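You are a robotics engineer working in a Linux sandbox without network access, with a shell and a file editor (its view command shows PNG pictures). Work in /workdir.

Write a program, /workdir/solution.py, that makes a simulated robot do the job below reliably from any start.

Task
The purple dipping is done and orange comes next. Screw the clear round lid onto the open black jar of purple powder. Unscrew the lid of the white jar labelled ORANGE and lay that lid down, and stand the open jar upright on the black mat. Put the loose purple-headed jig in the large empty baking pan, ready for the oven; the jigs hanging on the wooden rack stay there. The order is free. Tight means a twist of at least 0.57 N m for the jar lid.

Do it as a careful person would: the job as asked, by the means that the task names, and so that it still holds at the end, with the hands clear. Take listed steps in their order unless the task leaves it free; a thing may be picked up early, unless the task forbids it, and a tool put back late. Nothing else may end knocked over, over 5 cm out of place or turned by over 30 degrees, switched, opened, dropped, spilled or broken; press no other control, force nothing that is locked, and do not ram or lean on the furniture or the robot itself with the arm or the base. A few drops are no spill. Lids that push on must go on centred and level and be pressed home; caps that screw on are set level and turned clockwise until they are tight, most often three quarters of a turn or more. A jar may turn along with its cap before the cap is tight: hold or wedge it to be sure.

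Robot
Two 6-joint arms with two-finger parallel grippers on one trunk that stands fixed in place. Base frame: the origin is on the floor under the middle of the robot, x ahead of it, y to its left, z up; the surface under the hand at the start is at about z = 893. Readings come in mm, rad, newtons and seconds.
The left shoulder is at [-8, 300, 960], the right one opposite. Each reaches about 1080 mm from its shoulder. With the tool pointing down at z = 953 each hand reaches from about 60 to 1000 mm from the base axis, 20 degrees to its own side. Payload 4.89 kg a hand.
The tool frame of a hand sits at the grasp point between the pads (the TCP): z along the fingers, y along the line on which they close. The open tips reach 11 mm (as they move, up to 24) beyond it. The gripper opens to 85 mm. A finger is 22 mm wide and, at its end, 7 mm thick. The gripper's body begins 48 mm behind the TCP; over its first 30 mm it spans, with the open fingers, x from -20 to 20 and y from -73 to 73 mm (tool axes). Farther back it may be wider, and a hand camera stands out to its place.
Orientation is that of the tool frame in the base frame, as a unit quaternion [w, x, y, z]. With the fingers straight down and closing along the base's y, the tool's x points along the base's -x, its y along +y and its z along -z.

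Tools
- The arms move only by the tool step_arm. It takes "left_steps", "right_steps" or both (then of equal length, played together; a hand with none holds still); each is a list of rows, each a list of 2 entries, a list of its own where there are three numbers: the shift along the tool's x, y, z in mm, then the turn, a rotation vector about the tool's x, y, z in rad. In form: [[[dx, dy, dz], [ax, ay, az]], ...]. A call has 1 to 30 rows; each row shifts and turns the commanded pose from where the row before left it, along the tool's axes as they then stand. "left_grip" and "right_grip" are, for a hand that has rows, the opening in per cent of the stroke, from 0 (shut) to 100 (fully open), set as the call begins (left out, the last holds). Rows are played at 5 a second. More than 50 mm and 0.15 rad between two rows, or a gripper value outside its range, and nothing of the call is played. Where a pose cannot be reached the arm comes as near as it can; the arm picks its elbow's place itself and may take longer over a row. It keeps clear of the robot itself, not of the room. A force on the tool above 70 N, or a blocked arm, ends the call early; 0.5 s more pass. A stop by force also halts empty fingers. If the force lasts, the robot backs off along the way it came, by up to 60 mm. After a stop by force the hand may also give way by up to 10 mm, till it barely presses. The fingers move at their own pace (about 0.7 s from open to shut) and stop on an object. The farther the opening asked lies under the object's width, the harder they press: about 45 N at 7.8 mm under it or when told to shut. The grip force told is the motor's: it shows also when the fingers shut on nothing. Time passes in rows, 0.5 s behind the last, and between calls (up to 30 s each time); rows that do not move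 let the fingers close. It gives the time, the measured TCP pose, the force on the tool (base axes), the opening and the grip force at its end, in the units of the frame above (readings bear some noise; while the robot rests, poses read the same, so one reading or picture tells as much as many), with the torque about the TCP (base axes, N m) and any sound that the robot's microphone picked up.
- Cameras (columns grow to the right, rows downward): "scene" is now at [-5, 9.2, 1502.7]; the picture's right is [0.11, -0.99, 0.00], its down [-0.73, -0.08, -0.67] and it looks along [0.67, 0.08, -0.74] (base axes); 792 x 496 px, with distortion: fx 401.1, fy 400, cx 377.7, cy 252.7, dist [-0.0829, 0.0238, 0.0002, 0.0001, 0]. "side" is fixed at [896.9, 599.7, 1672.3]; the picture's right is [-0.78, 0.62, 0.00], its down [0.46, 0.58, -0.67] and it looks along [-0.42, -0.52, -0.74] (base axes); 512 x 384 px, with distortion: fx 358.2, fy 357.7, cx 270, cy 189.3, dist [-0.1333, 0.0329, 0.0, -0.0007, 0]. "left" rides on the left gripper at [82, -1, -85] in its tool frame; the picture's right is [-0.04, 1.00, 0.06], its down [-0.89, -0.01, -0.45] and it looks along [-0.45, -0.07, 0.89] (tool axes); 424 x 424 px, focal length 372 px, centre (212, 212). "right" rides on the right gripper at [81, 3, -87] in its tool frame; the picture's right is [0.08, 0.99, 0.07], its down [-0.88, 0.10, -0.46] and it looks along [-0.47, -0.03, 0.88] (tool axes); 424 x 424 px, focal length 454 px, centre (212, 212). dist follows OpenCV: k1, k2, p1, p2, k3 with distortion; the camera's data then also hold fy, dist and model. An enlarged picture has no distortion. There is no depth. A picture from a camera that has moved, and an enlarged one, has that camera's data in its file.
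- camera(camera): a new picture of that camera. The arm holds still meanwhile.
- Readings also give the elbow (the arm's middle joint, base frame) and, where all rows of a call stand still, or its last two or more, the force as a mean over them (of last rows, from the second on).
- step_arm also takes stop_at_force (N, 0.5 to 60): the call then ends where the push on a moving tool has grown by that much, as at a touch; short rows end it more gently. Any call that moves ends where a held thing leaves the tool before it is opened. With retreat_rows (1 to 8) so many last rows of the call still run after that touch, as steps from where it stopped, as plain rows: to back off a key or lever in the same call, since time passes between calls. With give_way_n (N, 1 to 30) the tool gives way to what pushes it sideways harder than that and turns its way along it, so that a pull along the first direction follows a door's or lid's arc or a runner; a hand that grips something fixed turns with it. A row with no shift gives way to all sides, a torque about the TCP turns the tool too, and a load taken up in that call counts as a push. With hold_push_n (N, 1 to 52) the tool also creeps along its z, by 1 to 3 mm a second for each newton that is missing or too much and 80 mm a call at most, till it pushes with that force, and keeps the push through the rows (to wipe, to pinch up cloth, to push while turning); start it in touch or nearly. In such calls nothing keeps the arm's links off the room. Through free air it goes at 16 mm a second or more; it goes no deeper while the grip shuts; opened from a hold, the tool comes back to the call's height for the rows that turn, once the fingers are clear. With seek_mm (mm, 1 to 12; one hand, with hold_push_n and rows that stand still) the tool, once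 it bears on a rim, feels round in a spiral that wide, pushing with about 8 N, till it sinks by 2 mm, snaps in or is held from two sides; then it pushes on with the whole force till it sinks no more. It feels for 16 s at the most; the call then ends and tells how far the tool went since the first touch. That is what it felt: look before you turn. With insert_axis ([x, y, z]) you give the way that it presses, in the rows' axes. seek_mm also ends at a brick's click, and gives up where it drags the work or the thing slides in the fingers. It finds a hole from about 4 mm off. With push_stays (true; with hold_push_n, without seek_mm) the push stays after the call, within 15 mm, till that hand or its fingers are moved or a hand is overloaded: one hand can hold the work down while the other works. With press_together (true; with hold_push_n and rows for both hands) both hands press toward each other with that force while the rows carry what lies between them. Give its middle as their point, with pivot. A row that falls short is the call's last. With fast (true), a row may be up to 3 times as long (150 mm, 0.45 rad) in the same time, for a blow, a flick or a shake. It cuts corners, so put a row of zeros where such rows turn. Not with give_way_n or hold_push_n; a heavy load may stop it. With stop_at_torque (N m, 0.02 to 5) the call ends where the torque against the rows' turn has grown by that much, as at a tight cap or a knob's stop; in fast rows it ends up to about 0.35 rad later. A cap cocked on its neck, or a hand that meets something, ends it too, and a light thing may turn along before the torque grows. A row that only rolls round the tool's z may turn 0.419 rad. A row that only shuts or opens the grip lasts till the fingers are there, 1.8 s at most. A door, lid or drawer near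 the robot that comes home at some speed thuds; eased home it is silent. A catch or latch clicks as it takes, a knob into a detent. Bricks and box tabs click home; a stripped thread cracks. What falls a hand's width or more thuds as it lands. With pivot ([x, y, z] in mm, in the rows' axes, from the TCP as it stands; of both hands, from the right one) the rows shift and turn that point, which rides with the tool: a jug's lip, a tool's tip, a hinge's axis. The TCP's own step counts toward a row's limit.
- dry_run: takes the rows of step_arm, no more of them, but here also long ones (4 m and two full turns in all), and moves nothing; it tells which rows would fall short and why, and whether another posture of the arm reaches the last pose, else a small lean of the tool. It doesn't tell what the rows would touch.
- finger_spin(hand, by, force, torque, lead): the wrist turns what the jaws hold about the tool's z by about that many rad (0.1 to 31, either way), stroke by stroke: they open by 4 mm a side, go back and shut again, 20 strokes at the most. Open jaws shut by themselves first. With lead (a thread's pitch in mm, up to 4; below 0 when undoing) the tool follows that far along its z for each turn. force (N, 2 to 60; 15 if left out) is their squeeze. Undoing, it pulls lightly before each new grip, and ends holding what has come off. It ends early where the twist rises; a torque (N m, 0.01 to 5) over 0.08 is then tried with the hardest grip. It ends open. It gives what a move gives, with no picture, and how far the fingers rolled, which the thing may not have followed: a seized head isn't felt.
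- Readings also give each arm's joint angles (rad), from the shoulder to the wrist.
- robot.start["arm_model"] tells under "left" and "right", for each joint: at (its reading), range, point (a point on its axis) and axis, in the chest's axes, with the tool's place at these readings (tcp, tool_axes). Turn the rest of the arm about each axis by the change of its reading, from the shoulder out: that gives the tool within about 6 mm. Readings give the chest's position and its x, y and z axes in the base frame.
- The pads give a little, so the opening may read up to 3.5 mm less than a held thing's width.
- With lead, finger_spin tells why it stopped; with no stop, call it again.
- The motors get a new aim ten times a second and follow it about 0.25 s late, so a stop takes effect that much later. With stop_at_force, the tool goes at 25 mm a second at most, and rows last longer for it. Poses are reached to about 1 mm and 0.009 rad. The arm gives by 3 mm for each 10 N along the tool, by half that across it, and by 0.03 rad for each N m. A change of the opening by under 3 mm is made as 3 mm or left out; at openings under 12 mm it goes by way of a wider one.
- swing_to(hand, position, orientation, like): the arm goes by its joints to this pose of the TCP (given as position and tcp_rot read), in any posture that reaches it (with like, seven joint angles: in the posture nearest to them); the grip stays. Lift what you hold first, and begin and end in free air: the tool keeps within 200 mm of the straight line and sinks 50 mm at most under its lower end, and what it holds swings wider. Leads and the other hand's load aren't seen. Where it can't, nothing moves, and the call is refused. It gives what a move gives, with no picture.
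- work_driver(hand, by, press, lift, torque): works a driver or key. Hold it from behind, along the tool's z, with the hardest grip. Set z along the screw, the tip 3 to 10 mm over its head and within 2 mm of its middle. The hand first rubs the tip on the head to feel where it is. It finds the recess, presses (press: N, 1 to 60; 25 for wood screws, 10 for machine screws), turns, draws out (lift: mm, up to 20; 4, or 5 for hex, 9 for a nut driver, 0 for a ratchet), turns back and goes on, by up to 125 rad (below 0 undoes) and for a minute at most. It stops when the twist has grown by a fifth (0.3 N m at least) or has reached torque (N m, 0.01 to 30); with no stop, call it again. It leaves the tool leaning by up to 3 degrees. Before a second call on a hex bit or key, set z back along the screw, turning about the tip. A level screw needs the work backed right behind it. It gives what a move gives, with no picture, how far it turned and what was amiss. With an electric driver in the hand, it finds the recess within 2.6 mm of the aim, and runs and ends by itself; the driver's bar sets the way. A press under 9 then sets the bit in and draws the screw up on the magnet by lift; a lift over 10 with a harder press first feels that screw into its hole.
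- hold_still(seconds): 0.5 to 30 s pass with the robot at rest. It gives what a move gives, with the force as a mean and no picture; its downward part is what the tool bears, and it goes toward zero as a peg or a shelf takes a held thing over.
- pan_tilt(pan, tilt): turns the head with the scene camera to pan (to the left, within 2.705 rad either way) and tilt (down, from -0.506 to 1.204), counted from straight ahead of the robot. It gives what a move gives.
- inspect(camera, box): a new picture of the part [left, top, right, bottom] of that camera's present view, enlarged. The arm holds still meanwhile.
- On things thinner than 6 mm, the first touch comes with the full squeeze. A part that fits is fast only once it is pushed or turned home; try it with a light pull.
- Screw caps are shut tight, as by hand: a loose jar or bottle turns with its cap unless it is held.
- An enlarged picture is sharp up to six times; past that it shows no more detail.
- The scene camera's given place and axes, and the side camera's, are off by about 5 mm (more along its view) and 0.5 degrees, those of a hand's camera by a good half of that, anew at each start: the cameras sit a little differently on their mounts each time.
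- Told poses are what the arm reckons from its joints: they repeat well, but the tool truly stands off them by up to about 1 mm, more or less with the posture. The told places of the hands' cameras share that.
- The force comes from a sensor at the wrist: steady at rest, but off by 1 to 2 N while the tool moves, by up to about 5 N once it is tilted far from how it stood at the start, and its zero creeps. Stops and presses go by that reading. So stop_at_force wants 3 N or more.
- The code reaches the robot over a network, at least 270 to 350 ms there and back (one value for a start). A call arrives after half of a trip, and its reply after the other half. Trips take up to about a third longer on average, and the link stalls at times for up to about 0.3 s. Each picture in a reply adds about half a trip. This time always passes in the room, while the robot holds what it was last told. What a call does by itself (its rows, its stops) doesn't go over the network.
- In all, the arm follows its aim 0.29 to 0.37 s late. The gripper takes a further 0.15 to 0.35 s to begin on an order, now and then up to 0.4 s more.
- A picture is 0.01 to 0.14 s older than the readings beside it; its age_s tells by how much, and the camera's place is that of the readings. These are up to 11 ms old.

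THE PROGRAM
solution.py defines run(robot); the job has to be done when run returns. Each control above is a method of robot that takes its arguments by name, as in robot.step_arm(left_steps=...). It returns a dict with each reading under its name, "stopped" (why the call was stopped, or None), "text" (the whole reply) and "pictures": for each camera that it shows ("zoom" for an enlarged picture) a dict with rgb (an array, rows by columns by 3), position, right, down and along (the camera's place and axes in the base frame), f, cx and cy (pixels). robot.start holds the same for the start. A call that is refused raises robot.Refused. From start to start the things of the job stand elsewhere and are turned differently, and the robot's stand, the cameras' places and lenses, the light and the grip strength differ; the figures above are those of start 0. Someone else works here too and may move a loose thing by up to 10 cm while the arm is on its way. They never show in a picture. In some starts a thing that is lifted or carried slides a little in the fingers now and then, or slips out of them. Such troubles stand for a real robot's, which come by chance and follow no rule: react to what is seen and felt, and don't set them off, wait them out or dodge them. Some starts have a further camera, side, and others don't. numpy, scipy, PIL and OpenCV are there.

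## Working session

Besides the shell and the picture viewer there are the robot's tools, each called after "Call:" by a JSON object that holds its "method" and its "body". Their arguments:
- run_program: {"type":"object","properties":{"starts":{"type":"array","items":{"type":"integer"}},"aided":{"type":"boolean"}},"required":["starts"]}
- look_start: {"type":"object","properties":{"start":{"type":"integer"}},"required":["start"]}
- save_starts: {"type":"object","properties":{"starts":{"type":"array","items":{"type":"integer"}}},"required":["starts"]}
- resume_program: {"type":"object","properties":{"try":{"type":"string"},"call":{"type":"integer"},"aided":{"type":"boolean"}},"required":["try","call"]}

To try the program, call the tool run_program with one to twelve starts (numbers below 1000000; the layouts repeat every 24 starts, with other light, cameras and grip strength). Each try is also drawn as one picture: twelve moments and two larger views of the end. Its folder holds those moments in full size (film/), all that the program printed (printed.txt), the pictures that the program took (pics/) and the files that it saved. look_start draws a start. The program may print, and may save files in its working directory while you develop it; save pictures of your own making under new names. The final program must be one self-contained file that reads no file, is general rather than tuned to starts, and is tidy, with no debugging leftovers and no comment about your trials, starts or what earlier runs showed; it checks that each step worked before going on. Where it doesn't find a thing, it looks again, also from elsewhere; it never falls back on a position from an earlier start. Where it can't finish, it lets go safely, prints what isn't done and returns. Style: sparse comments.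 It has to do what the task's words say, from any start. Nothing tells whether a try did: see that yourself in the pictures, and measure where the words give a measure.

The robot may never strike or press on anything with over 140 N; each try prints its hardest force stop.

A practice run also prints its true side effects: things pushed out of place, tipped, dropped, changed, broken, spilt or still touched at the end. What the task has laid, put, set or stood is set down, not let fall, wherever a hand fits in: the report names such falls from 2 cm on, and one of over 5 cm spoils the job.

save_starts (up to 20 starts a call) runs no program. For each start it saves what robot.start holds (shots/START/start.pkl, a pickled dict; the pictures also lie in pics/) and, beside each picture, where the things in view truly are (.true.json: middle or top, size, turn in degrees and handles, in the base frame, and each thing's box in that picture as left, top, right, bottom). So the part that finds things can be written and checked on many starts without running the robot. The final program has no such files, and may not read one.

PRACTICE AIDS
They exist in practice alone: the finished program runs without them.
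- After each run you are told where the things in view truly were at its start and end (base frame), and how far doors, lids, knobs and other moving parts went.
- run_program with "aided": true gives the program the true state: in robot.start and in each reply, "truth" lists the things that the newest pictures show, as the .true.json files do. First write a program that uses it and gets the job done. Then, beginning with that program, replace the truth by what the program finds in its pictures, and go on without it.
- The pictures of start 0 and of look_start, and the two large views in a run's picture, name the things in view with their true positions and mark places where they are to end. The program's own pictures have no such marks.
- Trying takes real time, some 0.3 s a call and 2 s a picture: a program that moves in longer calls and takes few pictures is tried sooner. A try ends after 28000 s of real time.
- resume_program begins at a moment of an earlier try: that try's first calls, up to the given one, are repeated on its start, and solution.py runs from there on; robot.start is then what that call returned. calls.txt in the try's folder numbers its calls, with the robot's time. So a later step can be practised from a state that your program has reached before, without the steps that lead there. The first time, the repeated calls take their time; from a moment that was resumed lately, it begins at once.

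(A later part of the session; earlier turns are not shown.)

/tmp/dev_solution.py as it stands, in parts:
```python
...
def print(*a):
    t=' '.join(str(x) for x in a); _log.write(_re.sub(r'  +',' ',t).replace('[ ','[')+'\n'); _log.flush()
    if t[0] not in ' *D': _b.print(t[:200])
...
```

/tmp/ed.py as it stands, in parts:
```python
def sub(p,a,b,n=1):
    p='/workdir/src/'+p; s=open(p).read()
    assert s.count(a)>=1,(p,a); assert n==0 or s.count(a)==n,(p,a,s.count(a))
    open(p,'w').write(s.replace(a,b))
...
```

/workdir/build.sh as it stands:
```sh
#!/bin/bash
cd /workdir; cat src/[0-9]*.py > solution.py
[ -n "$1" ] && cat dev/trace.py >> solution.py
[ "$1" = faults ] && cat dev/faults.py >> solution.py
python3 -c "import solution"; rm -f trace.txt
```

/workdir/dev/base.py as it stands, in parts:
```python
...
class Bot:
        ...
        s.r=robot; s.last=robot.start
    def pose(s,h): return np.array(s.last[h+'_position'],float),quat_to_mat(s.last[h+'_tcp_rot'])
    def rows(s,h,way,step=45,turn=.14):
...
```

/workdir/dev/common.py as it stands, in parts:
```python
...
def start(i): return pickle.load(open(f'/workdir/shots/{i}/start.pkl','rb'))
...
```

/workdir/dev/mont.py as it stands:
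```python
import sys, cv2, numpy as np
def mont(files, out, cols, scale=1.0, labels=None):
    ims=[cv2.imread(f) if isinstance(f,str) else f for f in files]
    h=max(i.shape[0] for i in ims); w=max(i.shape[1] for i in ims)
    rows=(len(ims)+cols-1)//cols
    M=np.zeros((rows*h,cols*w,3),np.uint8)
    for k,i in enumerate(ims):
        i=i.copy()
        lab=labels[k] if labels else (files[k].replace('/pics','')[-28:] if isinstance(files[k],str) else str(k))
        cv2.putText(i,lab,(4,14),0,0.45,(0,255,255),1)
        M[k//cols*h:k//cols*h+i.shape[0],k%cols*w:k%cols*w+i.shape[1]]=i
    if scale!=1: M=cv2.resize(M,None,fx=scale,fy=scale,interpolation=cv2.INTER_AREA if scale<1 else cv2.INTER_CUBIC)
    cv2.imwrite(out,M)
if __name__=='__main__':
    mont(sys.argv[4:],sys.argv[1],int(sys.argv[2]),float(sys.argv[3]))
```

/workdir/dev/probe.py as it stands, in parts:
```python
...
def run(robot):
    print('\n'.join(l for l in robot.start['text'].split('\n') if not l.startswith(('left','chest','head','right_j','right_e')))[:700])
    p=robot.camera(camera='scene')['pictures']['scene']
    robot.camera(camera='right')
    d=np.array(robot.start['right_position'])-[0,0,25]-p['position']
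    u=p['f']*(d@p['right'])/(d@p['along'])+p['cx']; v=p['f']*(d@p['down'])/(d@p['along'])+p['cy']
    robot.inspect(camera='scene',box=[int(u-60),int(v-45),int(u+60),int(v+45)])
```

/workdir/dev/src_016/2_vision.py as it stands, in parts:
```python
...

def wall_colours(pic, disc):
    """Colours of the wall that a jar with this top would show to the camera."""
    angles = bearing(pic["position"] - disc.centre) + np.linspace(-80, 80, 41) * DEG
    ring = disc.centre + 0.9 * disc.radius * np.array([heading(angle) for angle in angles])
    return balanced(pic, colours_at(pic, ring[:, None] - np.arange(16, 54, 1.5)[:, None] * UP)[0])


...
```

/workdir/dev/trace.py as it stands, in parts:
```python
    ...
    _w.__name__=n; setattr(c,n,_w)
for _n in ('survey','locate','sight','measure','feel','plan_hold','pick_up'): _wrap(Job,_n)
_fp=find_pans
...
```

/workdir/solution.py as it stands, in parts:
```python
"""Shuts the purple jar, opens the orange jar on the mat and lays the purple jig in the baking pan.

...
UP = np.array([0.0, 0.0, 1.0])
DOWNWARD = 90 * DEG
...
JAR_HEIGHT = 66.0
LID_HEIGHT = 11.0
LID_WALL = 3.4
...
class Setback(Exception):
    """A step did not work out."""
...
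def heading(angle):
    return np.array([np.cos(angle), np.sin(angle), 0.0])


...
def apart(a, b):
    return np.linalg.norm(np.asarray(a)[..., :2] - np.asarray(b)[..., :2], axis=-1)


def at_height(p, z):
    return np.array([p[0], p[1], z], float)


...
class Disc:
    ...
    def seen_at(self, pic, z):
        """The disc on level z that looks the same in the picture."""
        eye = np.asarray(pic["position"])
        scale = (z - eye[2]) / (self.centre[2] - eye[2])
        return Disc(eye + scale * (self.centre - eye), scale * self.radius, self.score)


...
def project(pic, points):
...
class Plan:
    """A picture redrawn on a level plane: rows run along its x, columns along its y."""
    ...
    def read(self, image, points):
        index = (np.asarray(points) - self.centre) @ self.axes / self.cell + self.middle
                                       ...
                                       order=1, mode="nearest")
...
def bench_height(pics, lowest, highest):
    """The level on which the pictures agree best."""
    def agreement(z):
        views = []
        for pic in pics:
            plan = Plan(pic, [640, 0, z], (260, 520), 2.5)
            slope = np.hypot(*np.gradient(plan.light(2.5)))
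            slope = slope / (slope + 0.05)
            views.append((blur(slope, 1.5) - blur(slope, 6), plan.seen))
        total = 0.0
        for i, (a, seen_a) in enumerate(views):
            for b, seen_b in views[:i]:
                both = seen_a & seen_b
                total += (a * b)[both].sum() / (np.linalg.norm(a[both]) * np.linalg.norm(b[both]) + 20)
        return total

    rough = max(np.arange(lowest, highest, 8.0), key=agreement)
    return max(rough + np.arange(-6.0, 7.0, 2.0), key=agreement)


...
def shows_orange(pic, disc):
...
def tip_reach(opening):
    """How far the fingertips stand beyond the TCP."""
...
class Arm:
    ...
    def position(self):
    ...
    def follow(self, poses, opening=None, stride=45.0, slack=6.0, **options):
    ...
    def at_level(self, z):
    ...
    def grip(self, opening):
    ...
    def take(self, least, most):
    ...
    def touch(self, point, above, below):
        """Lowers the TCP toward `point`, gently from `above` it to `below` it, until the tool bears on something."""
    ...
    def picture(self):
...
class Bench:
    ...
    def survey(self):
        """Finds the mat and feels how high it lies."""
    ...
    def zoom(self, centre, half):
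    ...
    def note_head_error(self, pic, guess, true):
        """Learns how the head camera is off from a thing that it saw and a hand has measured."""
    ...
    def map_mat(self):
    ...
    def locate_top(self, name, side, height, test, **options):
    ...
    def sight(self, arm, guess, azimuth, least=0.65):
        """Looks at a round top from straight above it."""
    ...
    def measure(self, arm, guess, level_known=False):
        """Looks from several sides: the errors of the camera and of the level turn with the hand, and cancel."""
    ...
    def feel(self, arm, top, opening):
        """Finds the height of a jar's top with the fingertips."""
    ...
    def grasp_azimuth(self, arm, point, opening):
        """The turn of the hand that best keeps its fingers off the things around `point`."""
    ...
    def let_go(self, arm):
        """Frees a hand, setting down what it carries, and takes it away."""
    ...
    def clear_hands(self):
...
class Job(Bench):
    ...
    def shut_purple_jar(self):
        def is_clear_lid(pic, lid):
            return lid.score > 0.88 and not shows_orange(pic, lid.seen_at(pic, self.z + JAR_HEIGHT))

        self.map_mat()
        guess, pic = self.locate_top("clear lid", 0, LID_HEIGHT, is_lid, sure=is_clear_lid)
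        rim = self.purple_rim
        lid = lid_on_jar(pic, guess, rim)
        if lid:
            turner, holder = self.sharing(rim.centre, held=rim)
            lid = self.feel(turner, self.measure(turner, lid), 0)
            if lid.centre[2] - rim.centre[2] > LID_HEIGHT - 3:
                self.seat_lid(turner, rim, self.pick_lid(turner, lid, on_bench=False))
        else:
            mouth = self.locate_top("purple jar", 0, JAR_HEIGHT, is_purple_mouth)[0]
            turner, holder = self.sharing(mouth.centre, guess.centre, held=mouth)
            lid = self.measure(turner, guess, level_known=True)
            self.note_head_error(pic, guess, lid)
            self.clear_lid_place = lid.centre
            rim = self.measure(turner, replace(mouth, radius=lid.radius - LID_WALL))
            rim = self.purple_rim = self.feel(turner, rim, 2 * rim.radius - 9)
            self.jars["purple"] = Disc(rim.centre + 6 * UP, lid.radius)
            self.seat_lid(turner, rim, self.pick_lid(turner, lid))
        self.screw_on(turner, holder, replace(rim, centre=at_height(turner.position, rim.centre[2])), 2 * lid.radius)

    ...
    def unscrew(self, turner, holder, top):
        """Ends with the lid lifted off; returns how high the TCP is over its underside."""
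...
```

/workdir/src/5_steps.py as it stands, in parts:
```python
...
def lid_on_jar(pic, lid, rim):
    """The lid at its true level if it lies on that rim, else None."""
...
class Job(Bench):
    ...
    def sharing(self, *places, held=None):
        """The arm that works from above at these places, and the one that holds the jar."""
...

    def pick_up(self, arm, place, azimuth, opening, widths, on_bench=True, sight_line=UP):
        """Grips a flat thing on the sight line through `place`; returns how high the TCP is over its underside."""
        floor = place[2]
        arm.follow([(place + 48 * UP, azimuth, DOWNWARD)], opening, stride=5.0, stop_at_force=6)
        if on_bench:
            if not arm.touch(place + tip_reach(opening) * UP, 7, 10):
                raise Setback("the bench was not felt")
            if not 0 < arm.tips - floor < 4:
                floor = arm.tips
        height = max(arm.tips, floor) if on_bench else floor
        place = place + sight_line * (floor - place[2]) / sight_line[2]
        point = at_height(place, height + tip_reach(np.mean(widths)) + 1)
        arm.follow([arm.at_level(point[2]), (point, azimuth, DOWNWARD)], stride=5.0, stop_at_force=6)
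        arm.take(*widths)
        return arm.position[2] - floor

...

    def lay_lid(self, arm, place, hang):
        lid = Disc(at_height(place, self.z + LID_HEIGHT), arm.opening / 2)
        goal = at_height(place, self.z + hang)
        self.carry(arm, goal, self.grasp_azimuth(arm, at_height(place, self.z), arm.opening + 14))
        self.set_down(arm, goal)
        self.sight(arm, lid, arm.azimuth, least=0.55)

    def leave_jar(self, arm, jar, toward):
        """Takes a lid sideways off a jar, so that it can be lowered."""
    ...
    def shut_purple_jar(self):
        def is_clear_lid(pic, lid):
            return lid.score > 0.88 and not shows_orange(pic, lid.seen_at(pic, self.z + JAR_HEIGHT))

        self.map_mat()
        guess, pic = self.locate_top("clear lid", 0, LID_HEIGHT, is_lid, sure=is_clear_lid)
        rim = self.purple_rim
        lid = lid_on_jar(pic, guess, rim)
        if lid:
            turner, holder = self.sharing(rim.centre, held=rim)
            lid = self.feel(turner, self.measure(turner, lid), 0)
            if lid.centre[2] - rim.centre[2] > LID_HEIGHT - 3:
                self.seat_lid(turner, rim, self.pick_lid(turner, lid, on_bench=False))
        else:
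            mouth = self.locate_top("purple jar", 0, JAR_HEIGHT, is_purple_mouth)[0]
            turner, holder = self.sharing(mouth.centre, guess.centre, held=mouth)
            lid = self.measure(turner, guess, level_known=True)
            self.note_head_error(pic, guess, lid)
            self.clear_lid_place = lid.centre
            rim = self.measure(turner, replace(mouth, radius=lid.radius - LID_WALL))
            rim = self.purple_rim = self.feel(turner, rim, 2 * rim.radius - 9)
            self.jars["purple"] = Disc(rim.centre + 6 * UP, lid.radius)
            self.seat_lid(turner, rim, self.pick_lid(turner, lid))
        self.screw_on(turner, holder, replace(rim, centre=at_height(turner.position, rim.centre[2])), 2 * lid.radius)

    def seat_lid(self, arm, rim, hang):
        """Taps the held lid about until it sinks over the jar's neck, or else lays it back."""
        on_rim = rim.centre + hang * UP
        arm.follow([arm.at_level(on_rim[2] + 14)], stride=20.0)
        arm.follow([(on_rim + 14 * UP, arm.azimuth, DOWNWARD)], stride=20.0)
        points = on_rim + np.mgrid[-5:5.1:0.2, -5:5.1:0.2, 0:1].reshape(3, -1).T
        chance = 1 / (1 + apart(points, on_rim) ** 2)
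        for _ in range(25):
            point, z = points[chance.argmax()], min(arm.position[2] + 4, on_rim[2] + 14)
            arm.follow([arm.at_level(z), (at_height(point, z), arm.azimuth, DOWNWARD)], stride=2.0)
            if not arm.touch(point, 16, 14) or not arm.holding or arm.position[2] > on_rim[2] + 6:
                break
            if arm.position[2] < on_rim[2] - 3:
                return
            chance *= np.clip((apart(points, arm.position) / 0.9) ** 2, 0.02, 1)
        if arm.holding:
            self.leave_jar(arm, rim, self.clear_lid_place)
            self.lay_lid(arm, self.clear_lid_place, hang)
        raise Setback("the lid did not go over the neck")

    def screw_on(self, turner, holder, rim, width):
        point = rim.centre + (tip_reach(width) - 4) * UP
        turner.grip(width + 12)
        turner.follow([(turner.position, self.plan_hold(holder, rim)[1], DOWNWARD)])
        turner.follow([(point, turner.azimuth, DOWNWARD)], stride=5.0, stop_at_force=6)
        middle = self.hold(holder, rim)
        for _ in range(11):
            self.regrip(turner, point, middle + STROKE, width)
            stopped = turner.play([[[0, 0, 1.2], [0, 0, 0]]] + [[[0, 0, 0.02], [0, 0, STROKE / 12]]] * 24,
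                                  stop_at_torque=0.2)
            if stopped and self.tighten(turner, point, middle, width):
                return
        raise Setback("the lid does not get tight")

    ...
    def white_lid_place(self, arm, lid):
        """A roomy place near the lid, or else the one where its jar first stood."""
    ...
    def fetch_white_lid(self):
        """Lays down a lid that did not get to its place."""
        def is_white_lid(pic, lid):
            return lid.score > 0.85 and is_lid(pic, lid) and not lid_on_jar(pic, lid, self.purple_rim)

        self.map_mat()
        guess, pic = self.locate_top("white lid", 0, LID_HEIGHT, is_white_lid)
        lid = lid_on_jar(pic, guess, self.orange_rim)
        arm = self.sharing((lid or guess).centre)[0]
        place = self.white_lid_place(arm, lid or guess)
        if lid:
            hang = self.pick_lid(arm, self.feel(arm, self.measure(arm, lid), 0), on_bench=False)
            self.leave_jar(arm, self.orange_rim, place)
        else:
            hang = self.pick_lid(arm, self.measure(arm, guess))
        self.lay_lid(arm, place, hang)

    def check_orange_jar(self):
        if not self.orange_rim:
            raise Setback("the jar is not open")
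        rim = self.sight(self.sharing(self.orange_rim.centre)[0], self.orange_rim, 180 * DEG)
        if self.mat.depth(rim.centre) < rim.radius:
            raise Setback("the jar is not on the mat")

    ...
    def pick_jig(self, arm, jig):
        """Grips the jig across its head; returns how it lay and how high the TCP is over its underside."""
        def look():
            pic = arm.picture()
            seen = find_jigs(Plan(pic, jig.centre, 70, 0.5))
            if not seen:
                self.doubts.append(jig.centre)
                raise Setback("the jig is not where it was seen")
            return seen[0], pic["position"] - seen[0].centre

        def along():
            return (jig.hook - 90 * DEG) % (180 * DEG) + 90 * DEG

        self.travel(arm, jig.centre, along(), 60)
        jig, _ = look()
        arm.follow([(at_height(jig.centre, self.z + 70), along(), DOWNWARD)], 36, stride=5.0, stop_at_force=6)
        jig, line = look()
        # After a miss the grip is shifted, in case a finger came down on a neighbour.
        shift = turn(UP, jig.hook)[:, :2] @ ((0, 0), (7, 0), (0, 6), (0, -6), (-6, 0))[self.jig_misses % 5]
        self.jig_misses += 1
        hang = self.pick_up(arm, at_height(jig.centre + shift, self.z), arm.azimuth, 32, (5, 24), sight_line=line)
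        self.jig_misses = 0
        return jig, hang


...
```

View /workdir/view/a.png

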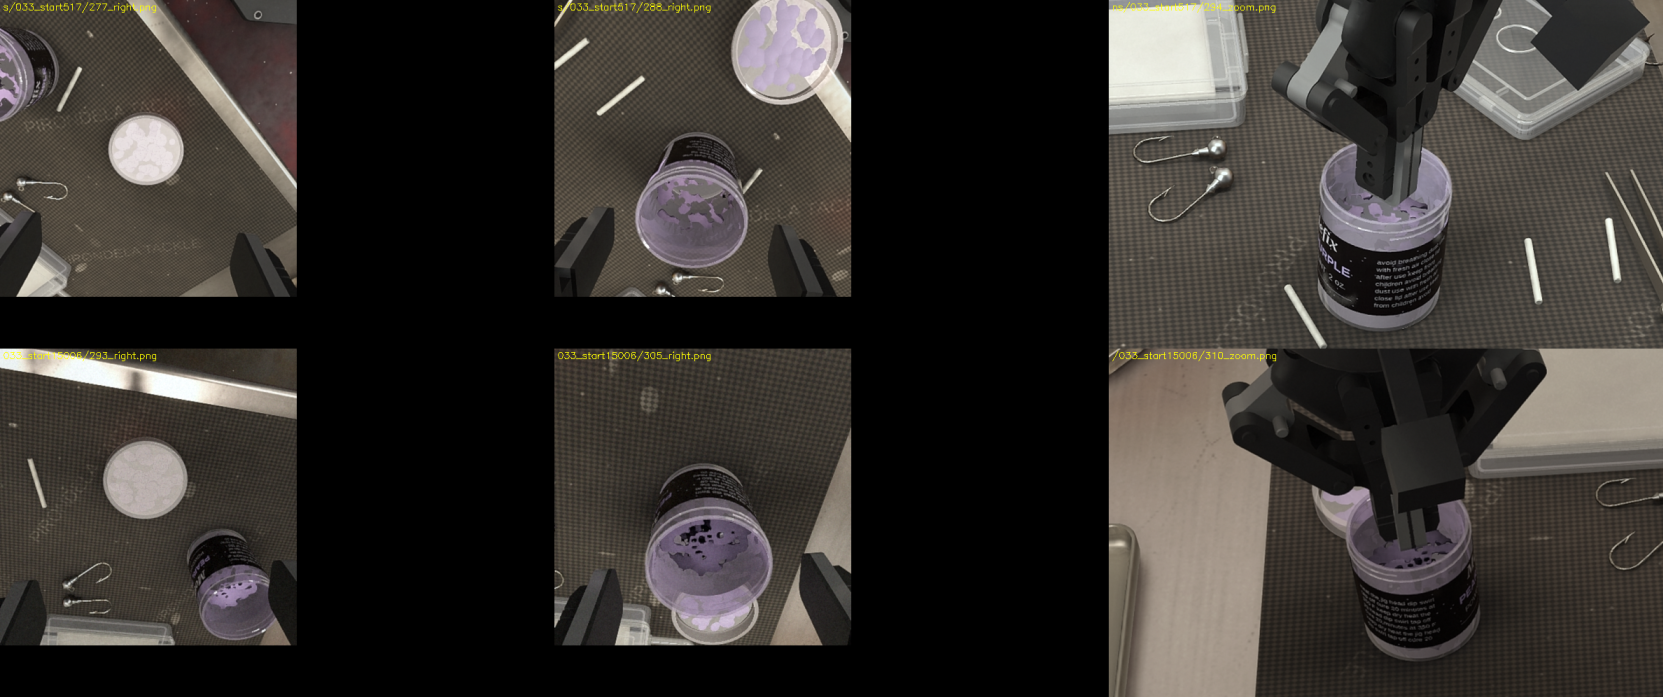

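```bash
cd /workdir
cat > dev/tslide.py <<'E'
import sys,json,glob; sys.path.insert(0,'.')
from solution import *
def load(f):
    j=json.load(open(f[:-4]+'.json')); p={k:(np.array(v) if isinstance(v,list) else v) for k,v in j.items()}
    p['rgb']=cv2.imread(f)[...,::-1].copy(); return p
def slide(before, after, lid):
    def edges(pic, rise):
        plan = Plan(dict(before, rgb=pic["rgb"]), lid.centre + rise * UP, lid.radius + 4, 0.5)
        return plan.edges(0.8, 0.03) * (apart(plan.points, lid.centre) < lid.radius + 4)
    first = edges(before, 0); R=np.arange(-10,20,0.5)
    s=np.array([np.vdot(first,edges(after,r)).real for r in R])/np.vdot(first,first).real
    return R[s.argmax()], np.round(s[::4],2)
a=load(glob.glob('runs/031_start517/pics/*right.png')[0]); print(a.keys())
lid=Disc(np.array([609.7,-55.4,964.6]),29.7)
for r in ('026','029','027'):
    print(r,slide(a,load(glob.glob('runs/%s_start517/pics/*right.png'%r)[0]),lid))
import pickle
rows=[]
for f in glob.glob('shots/*/start.pkl'):
    s=pickle.load(open(f,'rb'))
    for side in ('right','left'):
        fr=Rotation.from_quat(np.roll(s[side+'_tcp_rot'],-1)).as_matrix()
        rows.append(project(s['pictures'][side],np.array(s[side+'_position'])+np.array([[-33,0,10],[0,0,10],[0,33,10],[0,-33,10]])@fr.T).ravel()[[1,3,4,6]])
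print(len(rows),np.percentile(rows,[0,10,50,90,100],axis=0).round())
E
python3 dev/tslide.py
```

```text
dict_keys(['position', 'right', 'down', 'along', 'f', 'cx', 'cy', 'age_s', 'rgb'])
026 (np.float64(5.0), array([0.31, 0.35, 0.39, 0.46, 0.52, 0.66, 0.76, 0.86, 0.82, 0.66, 0.54,
       0.46, 0.42, 0.38, 0.33]))
029 (np.float64(-5.5), array([0.59, 0.7 , 0.85, 0.81, 0.68, 0.58, 0.5 , 0.46, 0.44, 0.4 , 0.35,
       0.31, 0.27, 0.24, 0.23]))
027 (np.float64(-5.5), array([0.55, 0.65, 0.78, 0.77, 0.65, 0.54, 0.43, 0.38, 0.35, 0.3 , 0.26,
       0.2 , 0.18, 0.17, 0.17]))
80 [[357. 285. 278.  46.]
 [367. 294. 292.  68.]
 [394. 317. 323. 100.]
 [425. 341. 359. 132.]
 [462. 373. 379. 155.]]
```

```bash
cd /workdir && cat > dev/seatstats2.py <<'E'
import glob,re,numpy as np
def vec(s): return np.array([float(x) for x in s.split()])
D=[]
for f in sorted(glob.glob('runs/0*/trace.txt')):
    if not 16<=int(f[5:8]) or 25<=int(f[5:8])<=33: continue
    ms=[]
    for l in open(f):
        m=re.match(r'\* measure +Disc\[([^\]]*)\] r([\d.]+)',l)
        if m: ms.append(vec(m[1]))
        m=re.match(r'\* feel +Disc\[([^\]]*)\]',l)
        if m: rim=vec(m[1])
        m=re.match(r'\* pick_up +([\d.]+)',l)
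        if m: hang=float(m[1]); n=0
        if 'grip<take<pick_up' in l: g=vec(re.search(r'\[([^\]]*)\]',l)[1])
        if 'touch<seat_lid' in l and 'STOP' in l:
            p=vec(re.search(r'\[([^\]]*)\]',l)[1]); az=np.radians(float(re.search(r'az (\S+)',l)[1]))
            x=np.array([np.cos(az),np.sin(az)]); y=np.array([x[1],-x[0]]); n+=1
            D.append(((p-rim)[:2]@x,(p-rim)[:2]@y,(ms[-2]-g)[:2]@x,p[2]-rim[2]-hang<-3,n,int(f.split('start')[1].split('/')[0]),np.degrees(az)))
D=np.array(D); ok=D[:,3]>0; np.set_printoptions(precision=2,suppress=True,linewidth=170)
print('in-hand sd',D[D[:,4]==1,2].std())
for name,X in (('raw',D[:,0]),('comp',D[:,0]+D[:,2])):
    r=np.hypot(X,D[:,1]); print(name,'ok mean',X[ok].mean(),D[ok,1].mean(),'sd',X[ok].std(),D[ok,1].std())
    print(' ok',np.sort(r[ok])); print(' miss',np.sort(r[~ok&(D[:,5]%24!=13)]))
for row in D[(D[:,5]%24==13)&(D[:,4]<7)]: print(np.r_[row[0]+row[2],row[1]],row[3:].astype(int))
E
python3 dev/seatstats2.py
```

```text
in-hand sd 0.32609114566396435
raw ok mean -0.04755713689655746 -0.00044058850637392354 sd 0.42216065293680627 0.350502269689192
 ok [0.   0.1  0.1  0.14 0.14 0.14 0.2  0.22 0.3  0.32 0.32 0.32 0.32 0.36 0.36 0.36 0.41 0.41 0.42 0.42 0.45 0.45 0.45 0.5  0.5  0.5  0.51 0.58 0.6  0.63 0.63 0.71 0.81
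 0.81 0.85 0.99 1.   1.04 1.17]
 miss [0.32 0.36 0.45 0.5  0.58 0.67 0.78 0.81 1.2 ]
comp ok mean -0.09406313364718366 -0.00044058850637392354 sd 0.44838076887214784 0.350502269689192
 ok [0.08 0.09 0.1  0.14 0.15 0.23 0.23 0.25 0.28 0.33 0.34 0.39 0.4  0.44 0.45 0.46 0.5  0.53 0.56 0.56 0.57 0.59 0.6  0.62 0.62 0.64 0.65 0.69 0.7  0.71 0.73 0.74 0.75
 0.78 0.79 0.8  0.82 0.91 1.13]
 miss [0.44 0.6  0.62 0.72 0.74 0.8  0.81 0.9  1.19]
[ 0.14 -0.56] [    0     1 48013   230]
[-0.11  0.69] [    0     2 48013   230]
[ 0.6  -0.17] [    0     3 48013   230]
[-0.4  -0.89] [    0     4 48013   230]
[-0.48  0.87] [    0     5 48013   230]
[-0.66 -0.28] [    0     6 48013   230]
[-1.04  0.65] [    0     1 48013   200]
[-0.83 -0.23] [    0     2 48013   200]
[0.56 0.06] [    1     3 48013   200]
[-0.91 -0.01] [  1   1 301 200]
[-0.91  0.23] [    0     1 48013   230]
[-0.64 -0.38] [    1     2 48013   230]
[0.11 0.09] [  1   1 517 160]
```

```bash
cd /workdir && cat > /tmp/sim.py <<'E'
import numpy as np
P=np.mgrid[-5:5.1:0.2,-5:5.1:0.2].reshape(2,-1).T; r2=(P**2).sum(1)
def sim(prior,like):
    g=np.random.default_rng(0); N=[]
    for _ in range(2500):
        t=g.normal(0,0.3 if g.random()<.9 else 1.0,2); w=g.uniform(.4,.9); c=prior.copy()
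        for n in range(1,27):
            p=P[c.argmax()]+g.normal(0,.37,2)
            if np.linalg.norm(p-t)<w: break
            c*=like(np.linalg.norm(P-p,axis=1))
        N.append(n)
    N=np.array(N); return '%.2f fail %.3f >8 %.3f'%(N.mean(),(N>25).mean(),(N>8).mean())
for k in (1,2,3):
    for w,e,f in ((.9,2,.02),(.7,4,.05),(.6,4,.1),(.7,2,.2),(.9,2,.3)):
        print(k,w,e,f,sim(1/(1+r2)**k,lambda d:np.clip((d/w)**e,f,1)))
E
python3 /tmp/sim.py
```

```text
1 0.9 2 0.02 3.25 fail 0.040 >8 0.079
1 0.7 4 0.05 2.95 fail 0.022 >8 0.069
1 0.6 4 0.1 2.74 fail 0.017 >8 0.059
1 0.7 2 0.2 2.88 fail 0.017 >8 0.067
1 0.9 2 0.3 3.29 fail 0.037 >8 0.082
2 0.9 2 0.02 3.14 fail 0.027 >8 0.079
2 0.7 4 0.05 2.88 fail 0.017 >8 0.067
2 0.6 4 0.1 2.68 fail 0.014 >8 0.056
2 0.7 2 0.2 2.76 fail 0.013 >8 0.061
2 0.9 2 0.3 3.00 fail 0.024 >8 0.072
3 0.9 2 0.02 2.80 fail 0.015 >8 0.067
3 0.7 4 0.05 2.87 fail 0.018 >8 0.064
3 0.6 4 0.1 2.81 fail 0.017 >8 0.065
3 0.7 2 0.2 2.78 fail 0.018 >8 0.058
3 0.9 2 0.3 2.84 fail 0.019 >8 0.065
```

```bash
cd /workdir && cat dev/ed.py && cp -r src /tmp/src_023 && python3 - <<'E'
import sys; sys.path.insert(0,'dev')
from ed import *
sub('2_vision.py','''def wall_colours(''','''def slide(before, after, lid):
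    """How far a lid has risen in the hand between two pictures of that hand's camera."""
    def edges(pic, rise):
        plan = Plan(dict(before, rgb=pic["rgb"]), lid.centre + rise * UP, lid.radius + 4, 0.6)
        return plan.edges(0.9, 0.03) * (apart(plan.points, lid.centre) < lid.radius + 4)

    first = edges(before, 0)
    return max(np.arange(-10, 20, 0.5), key=lambda rise: np.vdot(first, edges(after, rise)).real)


def wall_colours(''')
f='5_steps.py'
s=open('src/'+f).read()
a=s.index('    def pick_up('); z=s.index('    def lay_lid(')
s=s[:a]+'''    def straddle(self, arm, place, azimuth, opening, width, sight_line=UP):
        """Sets the fingers about a flat thing seen at `place`; returns how high the TCP is over its underside."""
        floor = height = place[2]
        arm.follow([(place + 48 * UP, azimuth, DOWNWARD)], opening, stride=5.0, stop_at_force=6)
        if floor < self.z + JAR_HEIGHT / 2:
            if not arm.touch(place + tip_reach(opening) * UP, 7, 10):
                raise Setback("the bench was not felt")
            height = arm.tips
            if not 0 < height - floor < 4:
                floor = height
        place = place + sight_line * (floor - place[2]) / sight_line[2]
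        point = at_height(place, height + tip_reach(width) + 1)
        arm.follow([arm.at_level(point[2]), (point, azimuth, DOWNWARD)], stride=5.0, stop_at_force=6)
        return arm.position[2] - floor

    def pick_lid(self, arm, lid):
        """Returns how high the TCP is over the lid's underside, and the hand's picture just before the grip."""
        place, opening = lid.centre - LID_HEIGHT * UP, min(2 * lid.radius + 14, 81)
        azimuth = self.grasp_azimuth(arm, place, opening)
        if apart(self.sight(arm, lid, azimuth).centre, lid.centre) > 6:
            raise Setback("the lid has moved")
        hang = self.straddle(arm, place, azimuth, opening, 2 * lid.radius)
        pic = arm.picture()
        arm.take(1.8 * lid.radius, 2.2 * lid.radius)
        return hang, pic

'''+s[z:]
a=s.index('    def seat_lid('); z=s.index('    def screw_on(')
s=s[:a]+'''    def seat_lid(self, arm, lid, rim):
        """Picks the lid up and taps it about until it sinks over the jar's neck, or else lays it back."""
        hang, before = self.pick_lid(arm, lid)
        across = heading(arm.azimuth)
        on_rim = rim.centre + hang * UP + across * ((arm.position - lid.centre) @ across)
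        arm.follow([arm.at_level(on_rim[2] + 14)], stride=20.0)
        arm.follow([(on_rim + 14 * UP, arm.azimuth, DOWNWARD)], stride=20.0)
        points = on_rim + np.mgrid[-5:5.1:0.2, -5:5.1:0.2, 0:1].reshape(3, -1).T
        chance = (1 + apart(points, on_rim) ** 2) ** -2
        for _ in range(25):
            point, z = points[chance.argmax()], min(arm.position[2] + 4, on_rim[2] + 14)
            arm.follow([arm.at_level(z), (at_height(point, z), arm.azimuth, DOWNWARD)], stride=2.0)
            arm.touch(point, 16, 14)
            slid = slide(before, arm.picture(), lid)
            sunk = on_rim[2] - arm.position[2] - slid
            if arm.holding and 3.3 < sunk < 10:
                return
            if not (arm.holding and -6 < sunk < 10 and abs(slid) < 8):
                break
            chance *= np.clip((apart(points, arm.position) / 0.7) ** 2, 0.2, 1)
        if arm.holding:
            self.leave_jar(arm, rim, self.clear_lid_place)
            self.lay_lid(arm, self.clear_lid_place, hang)
        raise Setback("the lid did not go over the neck")

'''+s[z:]
open('src/'+f,'w').write(s)
sub(f,'''LID_HEIGHT - 3:
                self.seat_lid(turner, rim, self.pick_lid(turner, lid, on_bench=False))''','''LID_HEIGHT - 4:
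                self.seat_lid(turner, lid, rim)''')
sub(f,'self.seat_lid(turner, rim, self.pick_lid(turner, lid))','self.seat_lid(turner, lid, rim)')
s=open('src/'+f).read()
a=s.index('        lid = lid_on_jar(pic, guess, self.orange_rim)'); z=s.index('    def check_orange_jar')
s=s[:a]+'''        if lid_on_jar(pic, guess, self.orange_rim):
            self.orange_rim = None
            raise Setback("the lid is back on the jar")
        arm = self.sharing(guess.centre)[0]
        hang, _ = self.pick_lid(arm, self.measure(arm, guess))
        self.lay_lid(arm, self.white_lid_place(arm, guess), hang)

'''+s[z:]
open('src/'+f,'w').write(s)
sub(f,'''        hang = self.pick_up(arm, at_height(jig.centre + shift, self.z), arm.azimuth, 32, (5, 24), sight_line=line)
''','''        hang = self.straddle(arm, at_height(jig.centre + shift, self.z), arm.azimuth, 32, 14, sight_line=line)
        arm.take(5, 24)
''')
t=open('dev/trace.py').read().replace("'pick_up'","'straddle'")
t+='''_sl=slide
def slide(*a):
    r=_sl(*a); print('* slide',r); return r
'''
open('dev/trace.py','w').write(t)
E
cat dev/faults.py | head -40; ./build.sh; grep -n "pick_up\|on_bench" solution.py; grep -B9 "X setback" runs/033_start139/trace.txt | grep '^\*'
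```

```text
def sub(p,a,b,n=1):
    p='/workdir/src/'+p; s=open(p).read()
    assert s.count(a)>=1,(p,a); assert n==0 or s.count(a)==n,(p,a,s.count(a))
    open(p,'w').write(s.replace(a,b))
def between(p,a,z,b):
    p='/workdir/src/'+p; s=open(p).read(); i=s.index(a); j=s.index(z,i+1) if z else len(s)
    open(p,'w').write(s[:i]+b+s[j:])


# ---- dev fault injection: the first carry of each thing loses it half way
_of=Arm.follow; _hit=set()
def _ff(self,poses,*a,**k):
    f=_sys._getframe(1); names=[]
    while f: names.append(f.f_code.co_name); f=f.f_back
    key=None
    if self.holding and apart(self.position,poses[-1][0])>40:
        for n in ('move_orange_jar','move_jig','seat_lid','lay_lid'):
            if n in names: key=n; break
    if key and key not in _hit:
        _hit.add(key)
        rows=self.rows(poses,30.0)
        self.play(rows[:max(1,int(len(rows)*(0.35 if key=='seat_lid' else 0.6)))])
        self.play([STILL],self.opening+8); self.play([STILL],0)
        print('INJECTED slip in',key)
        raise Setback('the held thing left the tool')
    return _of(self,poses,*a,**k)
_ff.__name__='follow'
Arm.follow=_ff
* sight Disc[585.5 164.8 953.1] r31.9 s0.55 
* sight Disc[579.8 165. 953.1] r33.0 s0.60 
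* sight Disc[589.2 170.5 953.1] r36.5 s0.58 
* measure Disc[583.6 165.4 953.1] r32.3 s0.00 
* sight Disc[582.7 172.6 953.1] r33.8 s0.67 
```

```bash
cd /workdir && grep '^\* \(sight\|measure\)' runs/033_start139/trace.txt | cut -c1-70; python3 dev/mont.py view/a.png 5 0.8 $(ls runs/033_start139/pics/*right.png | tail -5)
```

```text
* sight Disc[530.3 52.1 884.6] r32.8 s1.00 
* sight Disc[523.9 56.1 884.6] r32.8 s1.00 
* measure Disc[527.1 54.1 884.6] r32.8 s0.00 
* sight Disc[588.7 164.6 939.6] r29.8 s0.99 
* sight Disc[586.3 166.8 939.6] r29.9 s0.84 
* sight Disc[588.4 166.7 939.6] r29.9 s0.93 
* measure Disc[587.5 165.5 939.6] r29.9 s0.00 
* sight Disc[526.9 54.1 884.6] r32.8 s1.00 
* sight Disc[583.1 169.2 953.1] r31.6 s0.72 
* sight Disc[585.5 164.8 953.1] r31.9 s0.55 
* sight Disc[579.8 165. 953.1] r33.0 s0.60 
* sight Disc[589.2 170.5 953.1] r36.5 s0.58 
* measure Disc[583.6 165.4 953.1] r32.3 s0.00 
* sight Disc[582.7 172.6 953.1] r33.8 s0.67 
```

View /workdir/view/a.png

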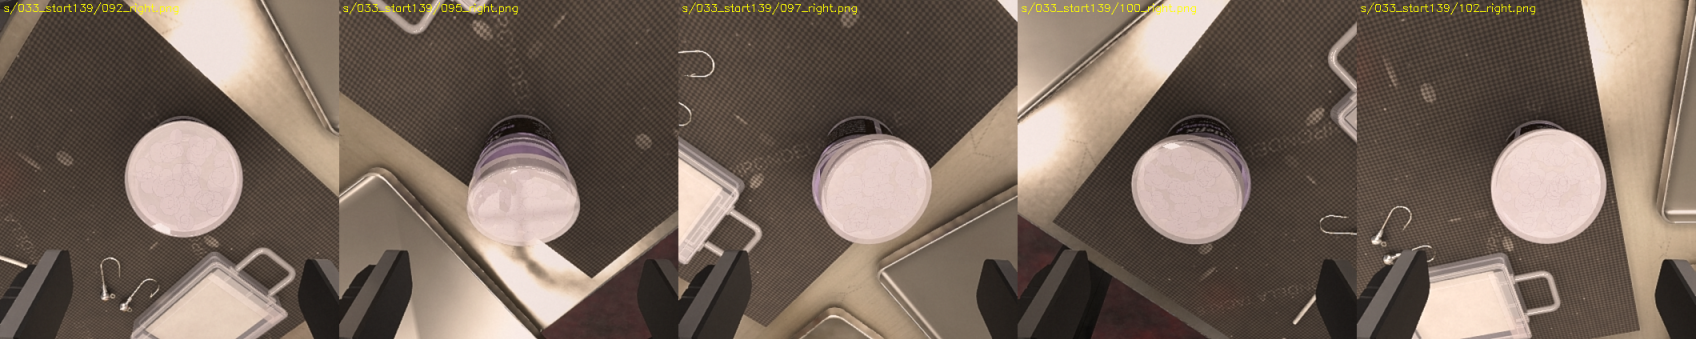

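```bash
cd /workdir && cat > dev/tseat.py <<'E'

_sl2=slide; SL=[]
def slide(*a):
    r=_sl2(*a); SL.append(r); return r
def _run(robot):
    job=Job(robot); job.survey(); job.map_mat()
    guess,pic=job.locate_top("clear lid",0,LID_HEIGHT,is_lid,sure=lambda pic,lid: lid.score>0.88 and not shows_orange(pic,lid.seen_at(pic,job.z+JAR_HEIGHT)))
    mouth=job.locate_top("purple jar",0,JAR_HEIGHT,is_purple_mouth)[0]
    t,h=job.sharing(mouth.centre,guess.centre,held=mouth)
    lid=job.measure(t,guess,level_known=True); job.note_head_error(pic,guess,lid); home=lid; job.clear_lid_place=lid.centre
    rim=replace(mouth,radius=lid.radius-LID_WALL)
    for k,off in enumerate((0,1.0,0,0.8,0,1.2,0)):
        try:
            if k: lid=job.measure(t,home)
            rim=job.measure(t,rim)
            if not k: rim=job.feel(t,rim,2*rim.radius-9)
            job.jars["purple"]=Disc(rim.centre+6*UP,lid.radius)
            SL.clear()
            job.seat_lid(t,lid,replace(rim,centre=rim.centre+off*heading(k*2.4)))
            dz=t.tips-rim.centre[2]-1
            t.grip(2*lid.radius+12)
            t.follow([t.at_level(rim.centre[2]+47)],stride=15.0)
            top=job.feel(t,Disc(rim.centre+8*UP,lid.radius),0)
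            print('X %.1f taps %d slides %.1f..%.1f last %.1f tcp %.1f top %.1f'%(off,len(SL),min(SL),max(SL),SL[-1],dz,top.centre[2]-rim.centre[2]))
            hang=job.unscrew(t,h,top); job.let_go(h)
            job.leave_jar(t,rim,home.centre); job.lay_lid(t,home.centre,hang)
        except Setback as e:
            print('X setback',str(e)[:40],len(SL),SL[-3:]); job.zoom(rim.centre-40*UP,(60,60)); job.clear_hands()
            if 'neck' not in str(e): break
E
./build.sh dev; cat dev/tseat.py >> solution.py
```

```text
(no output)
```

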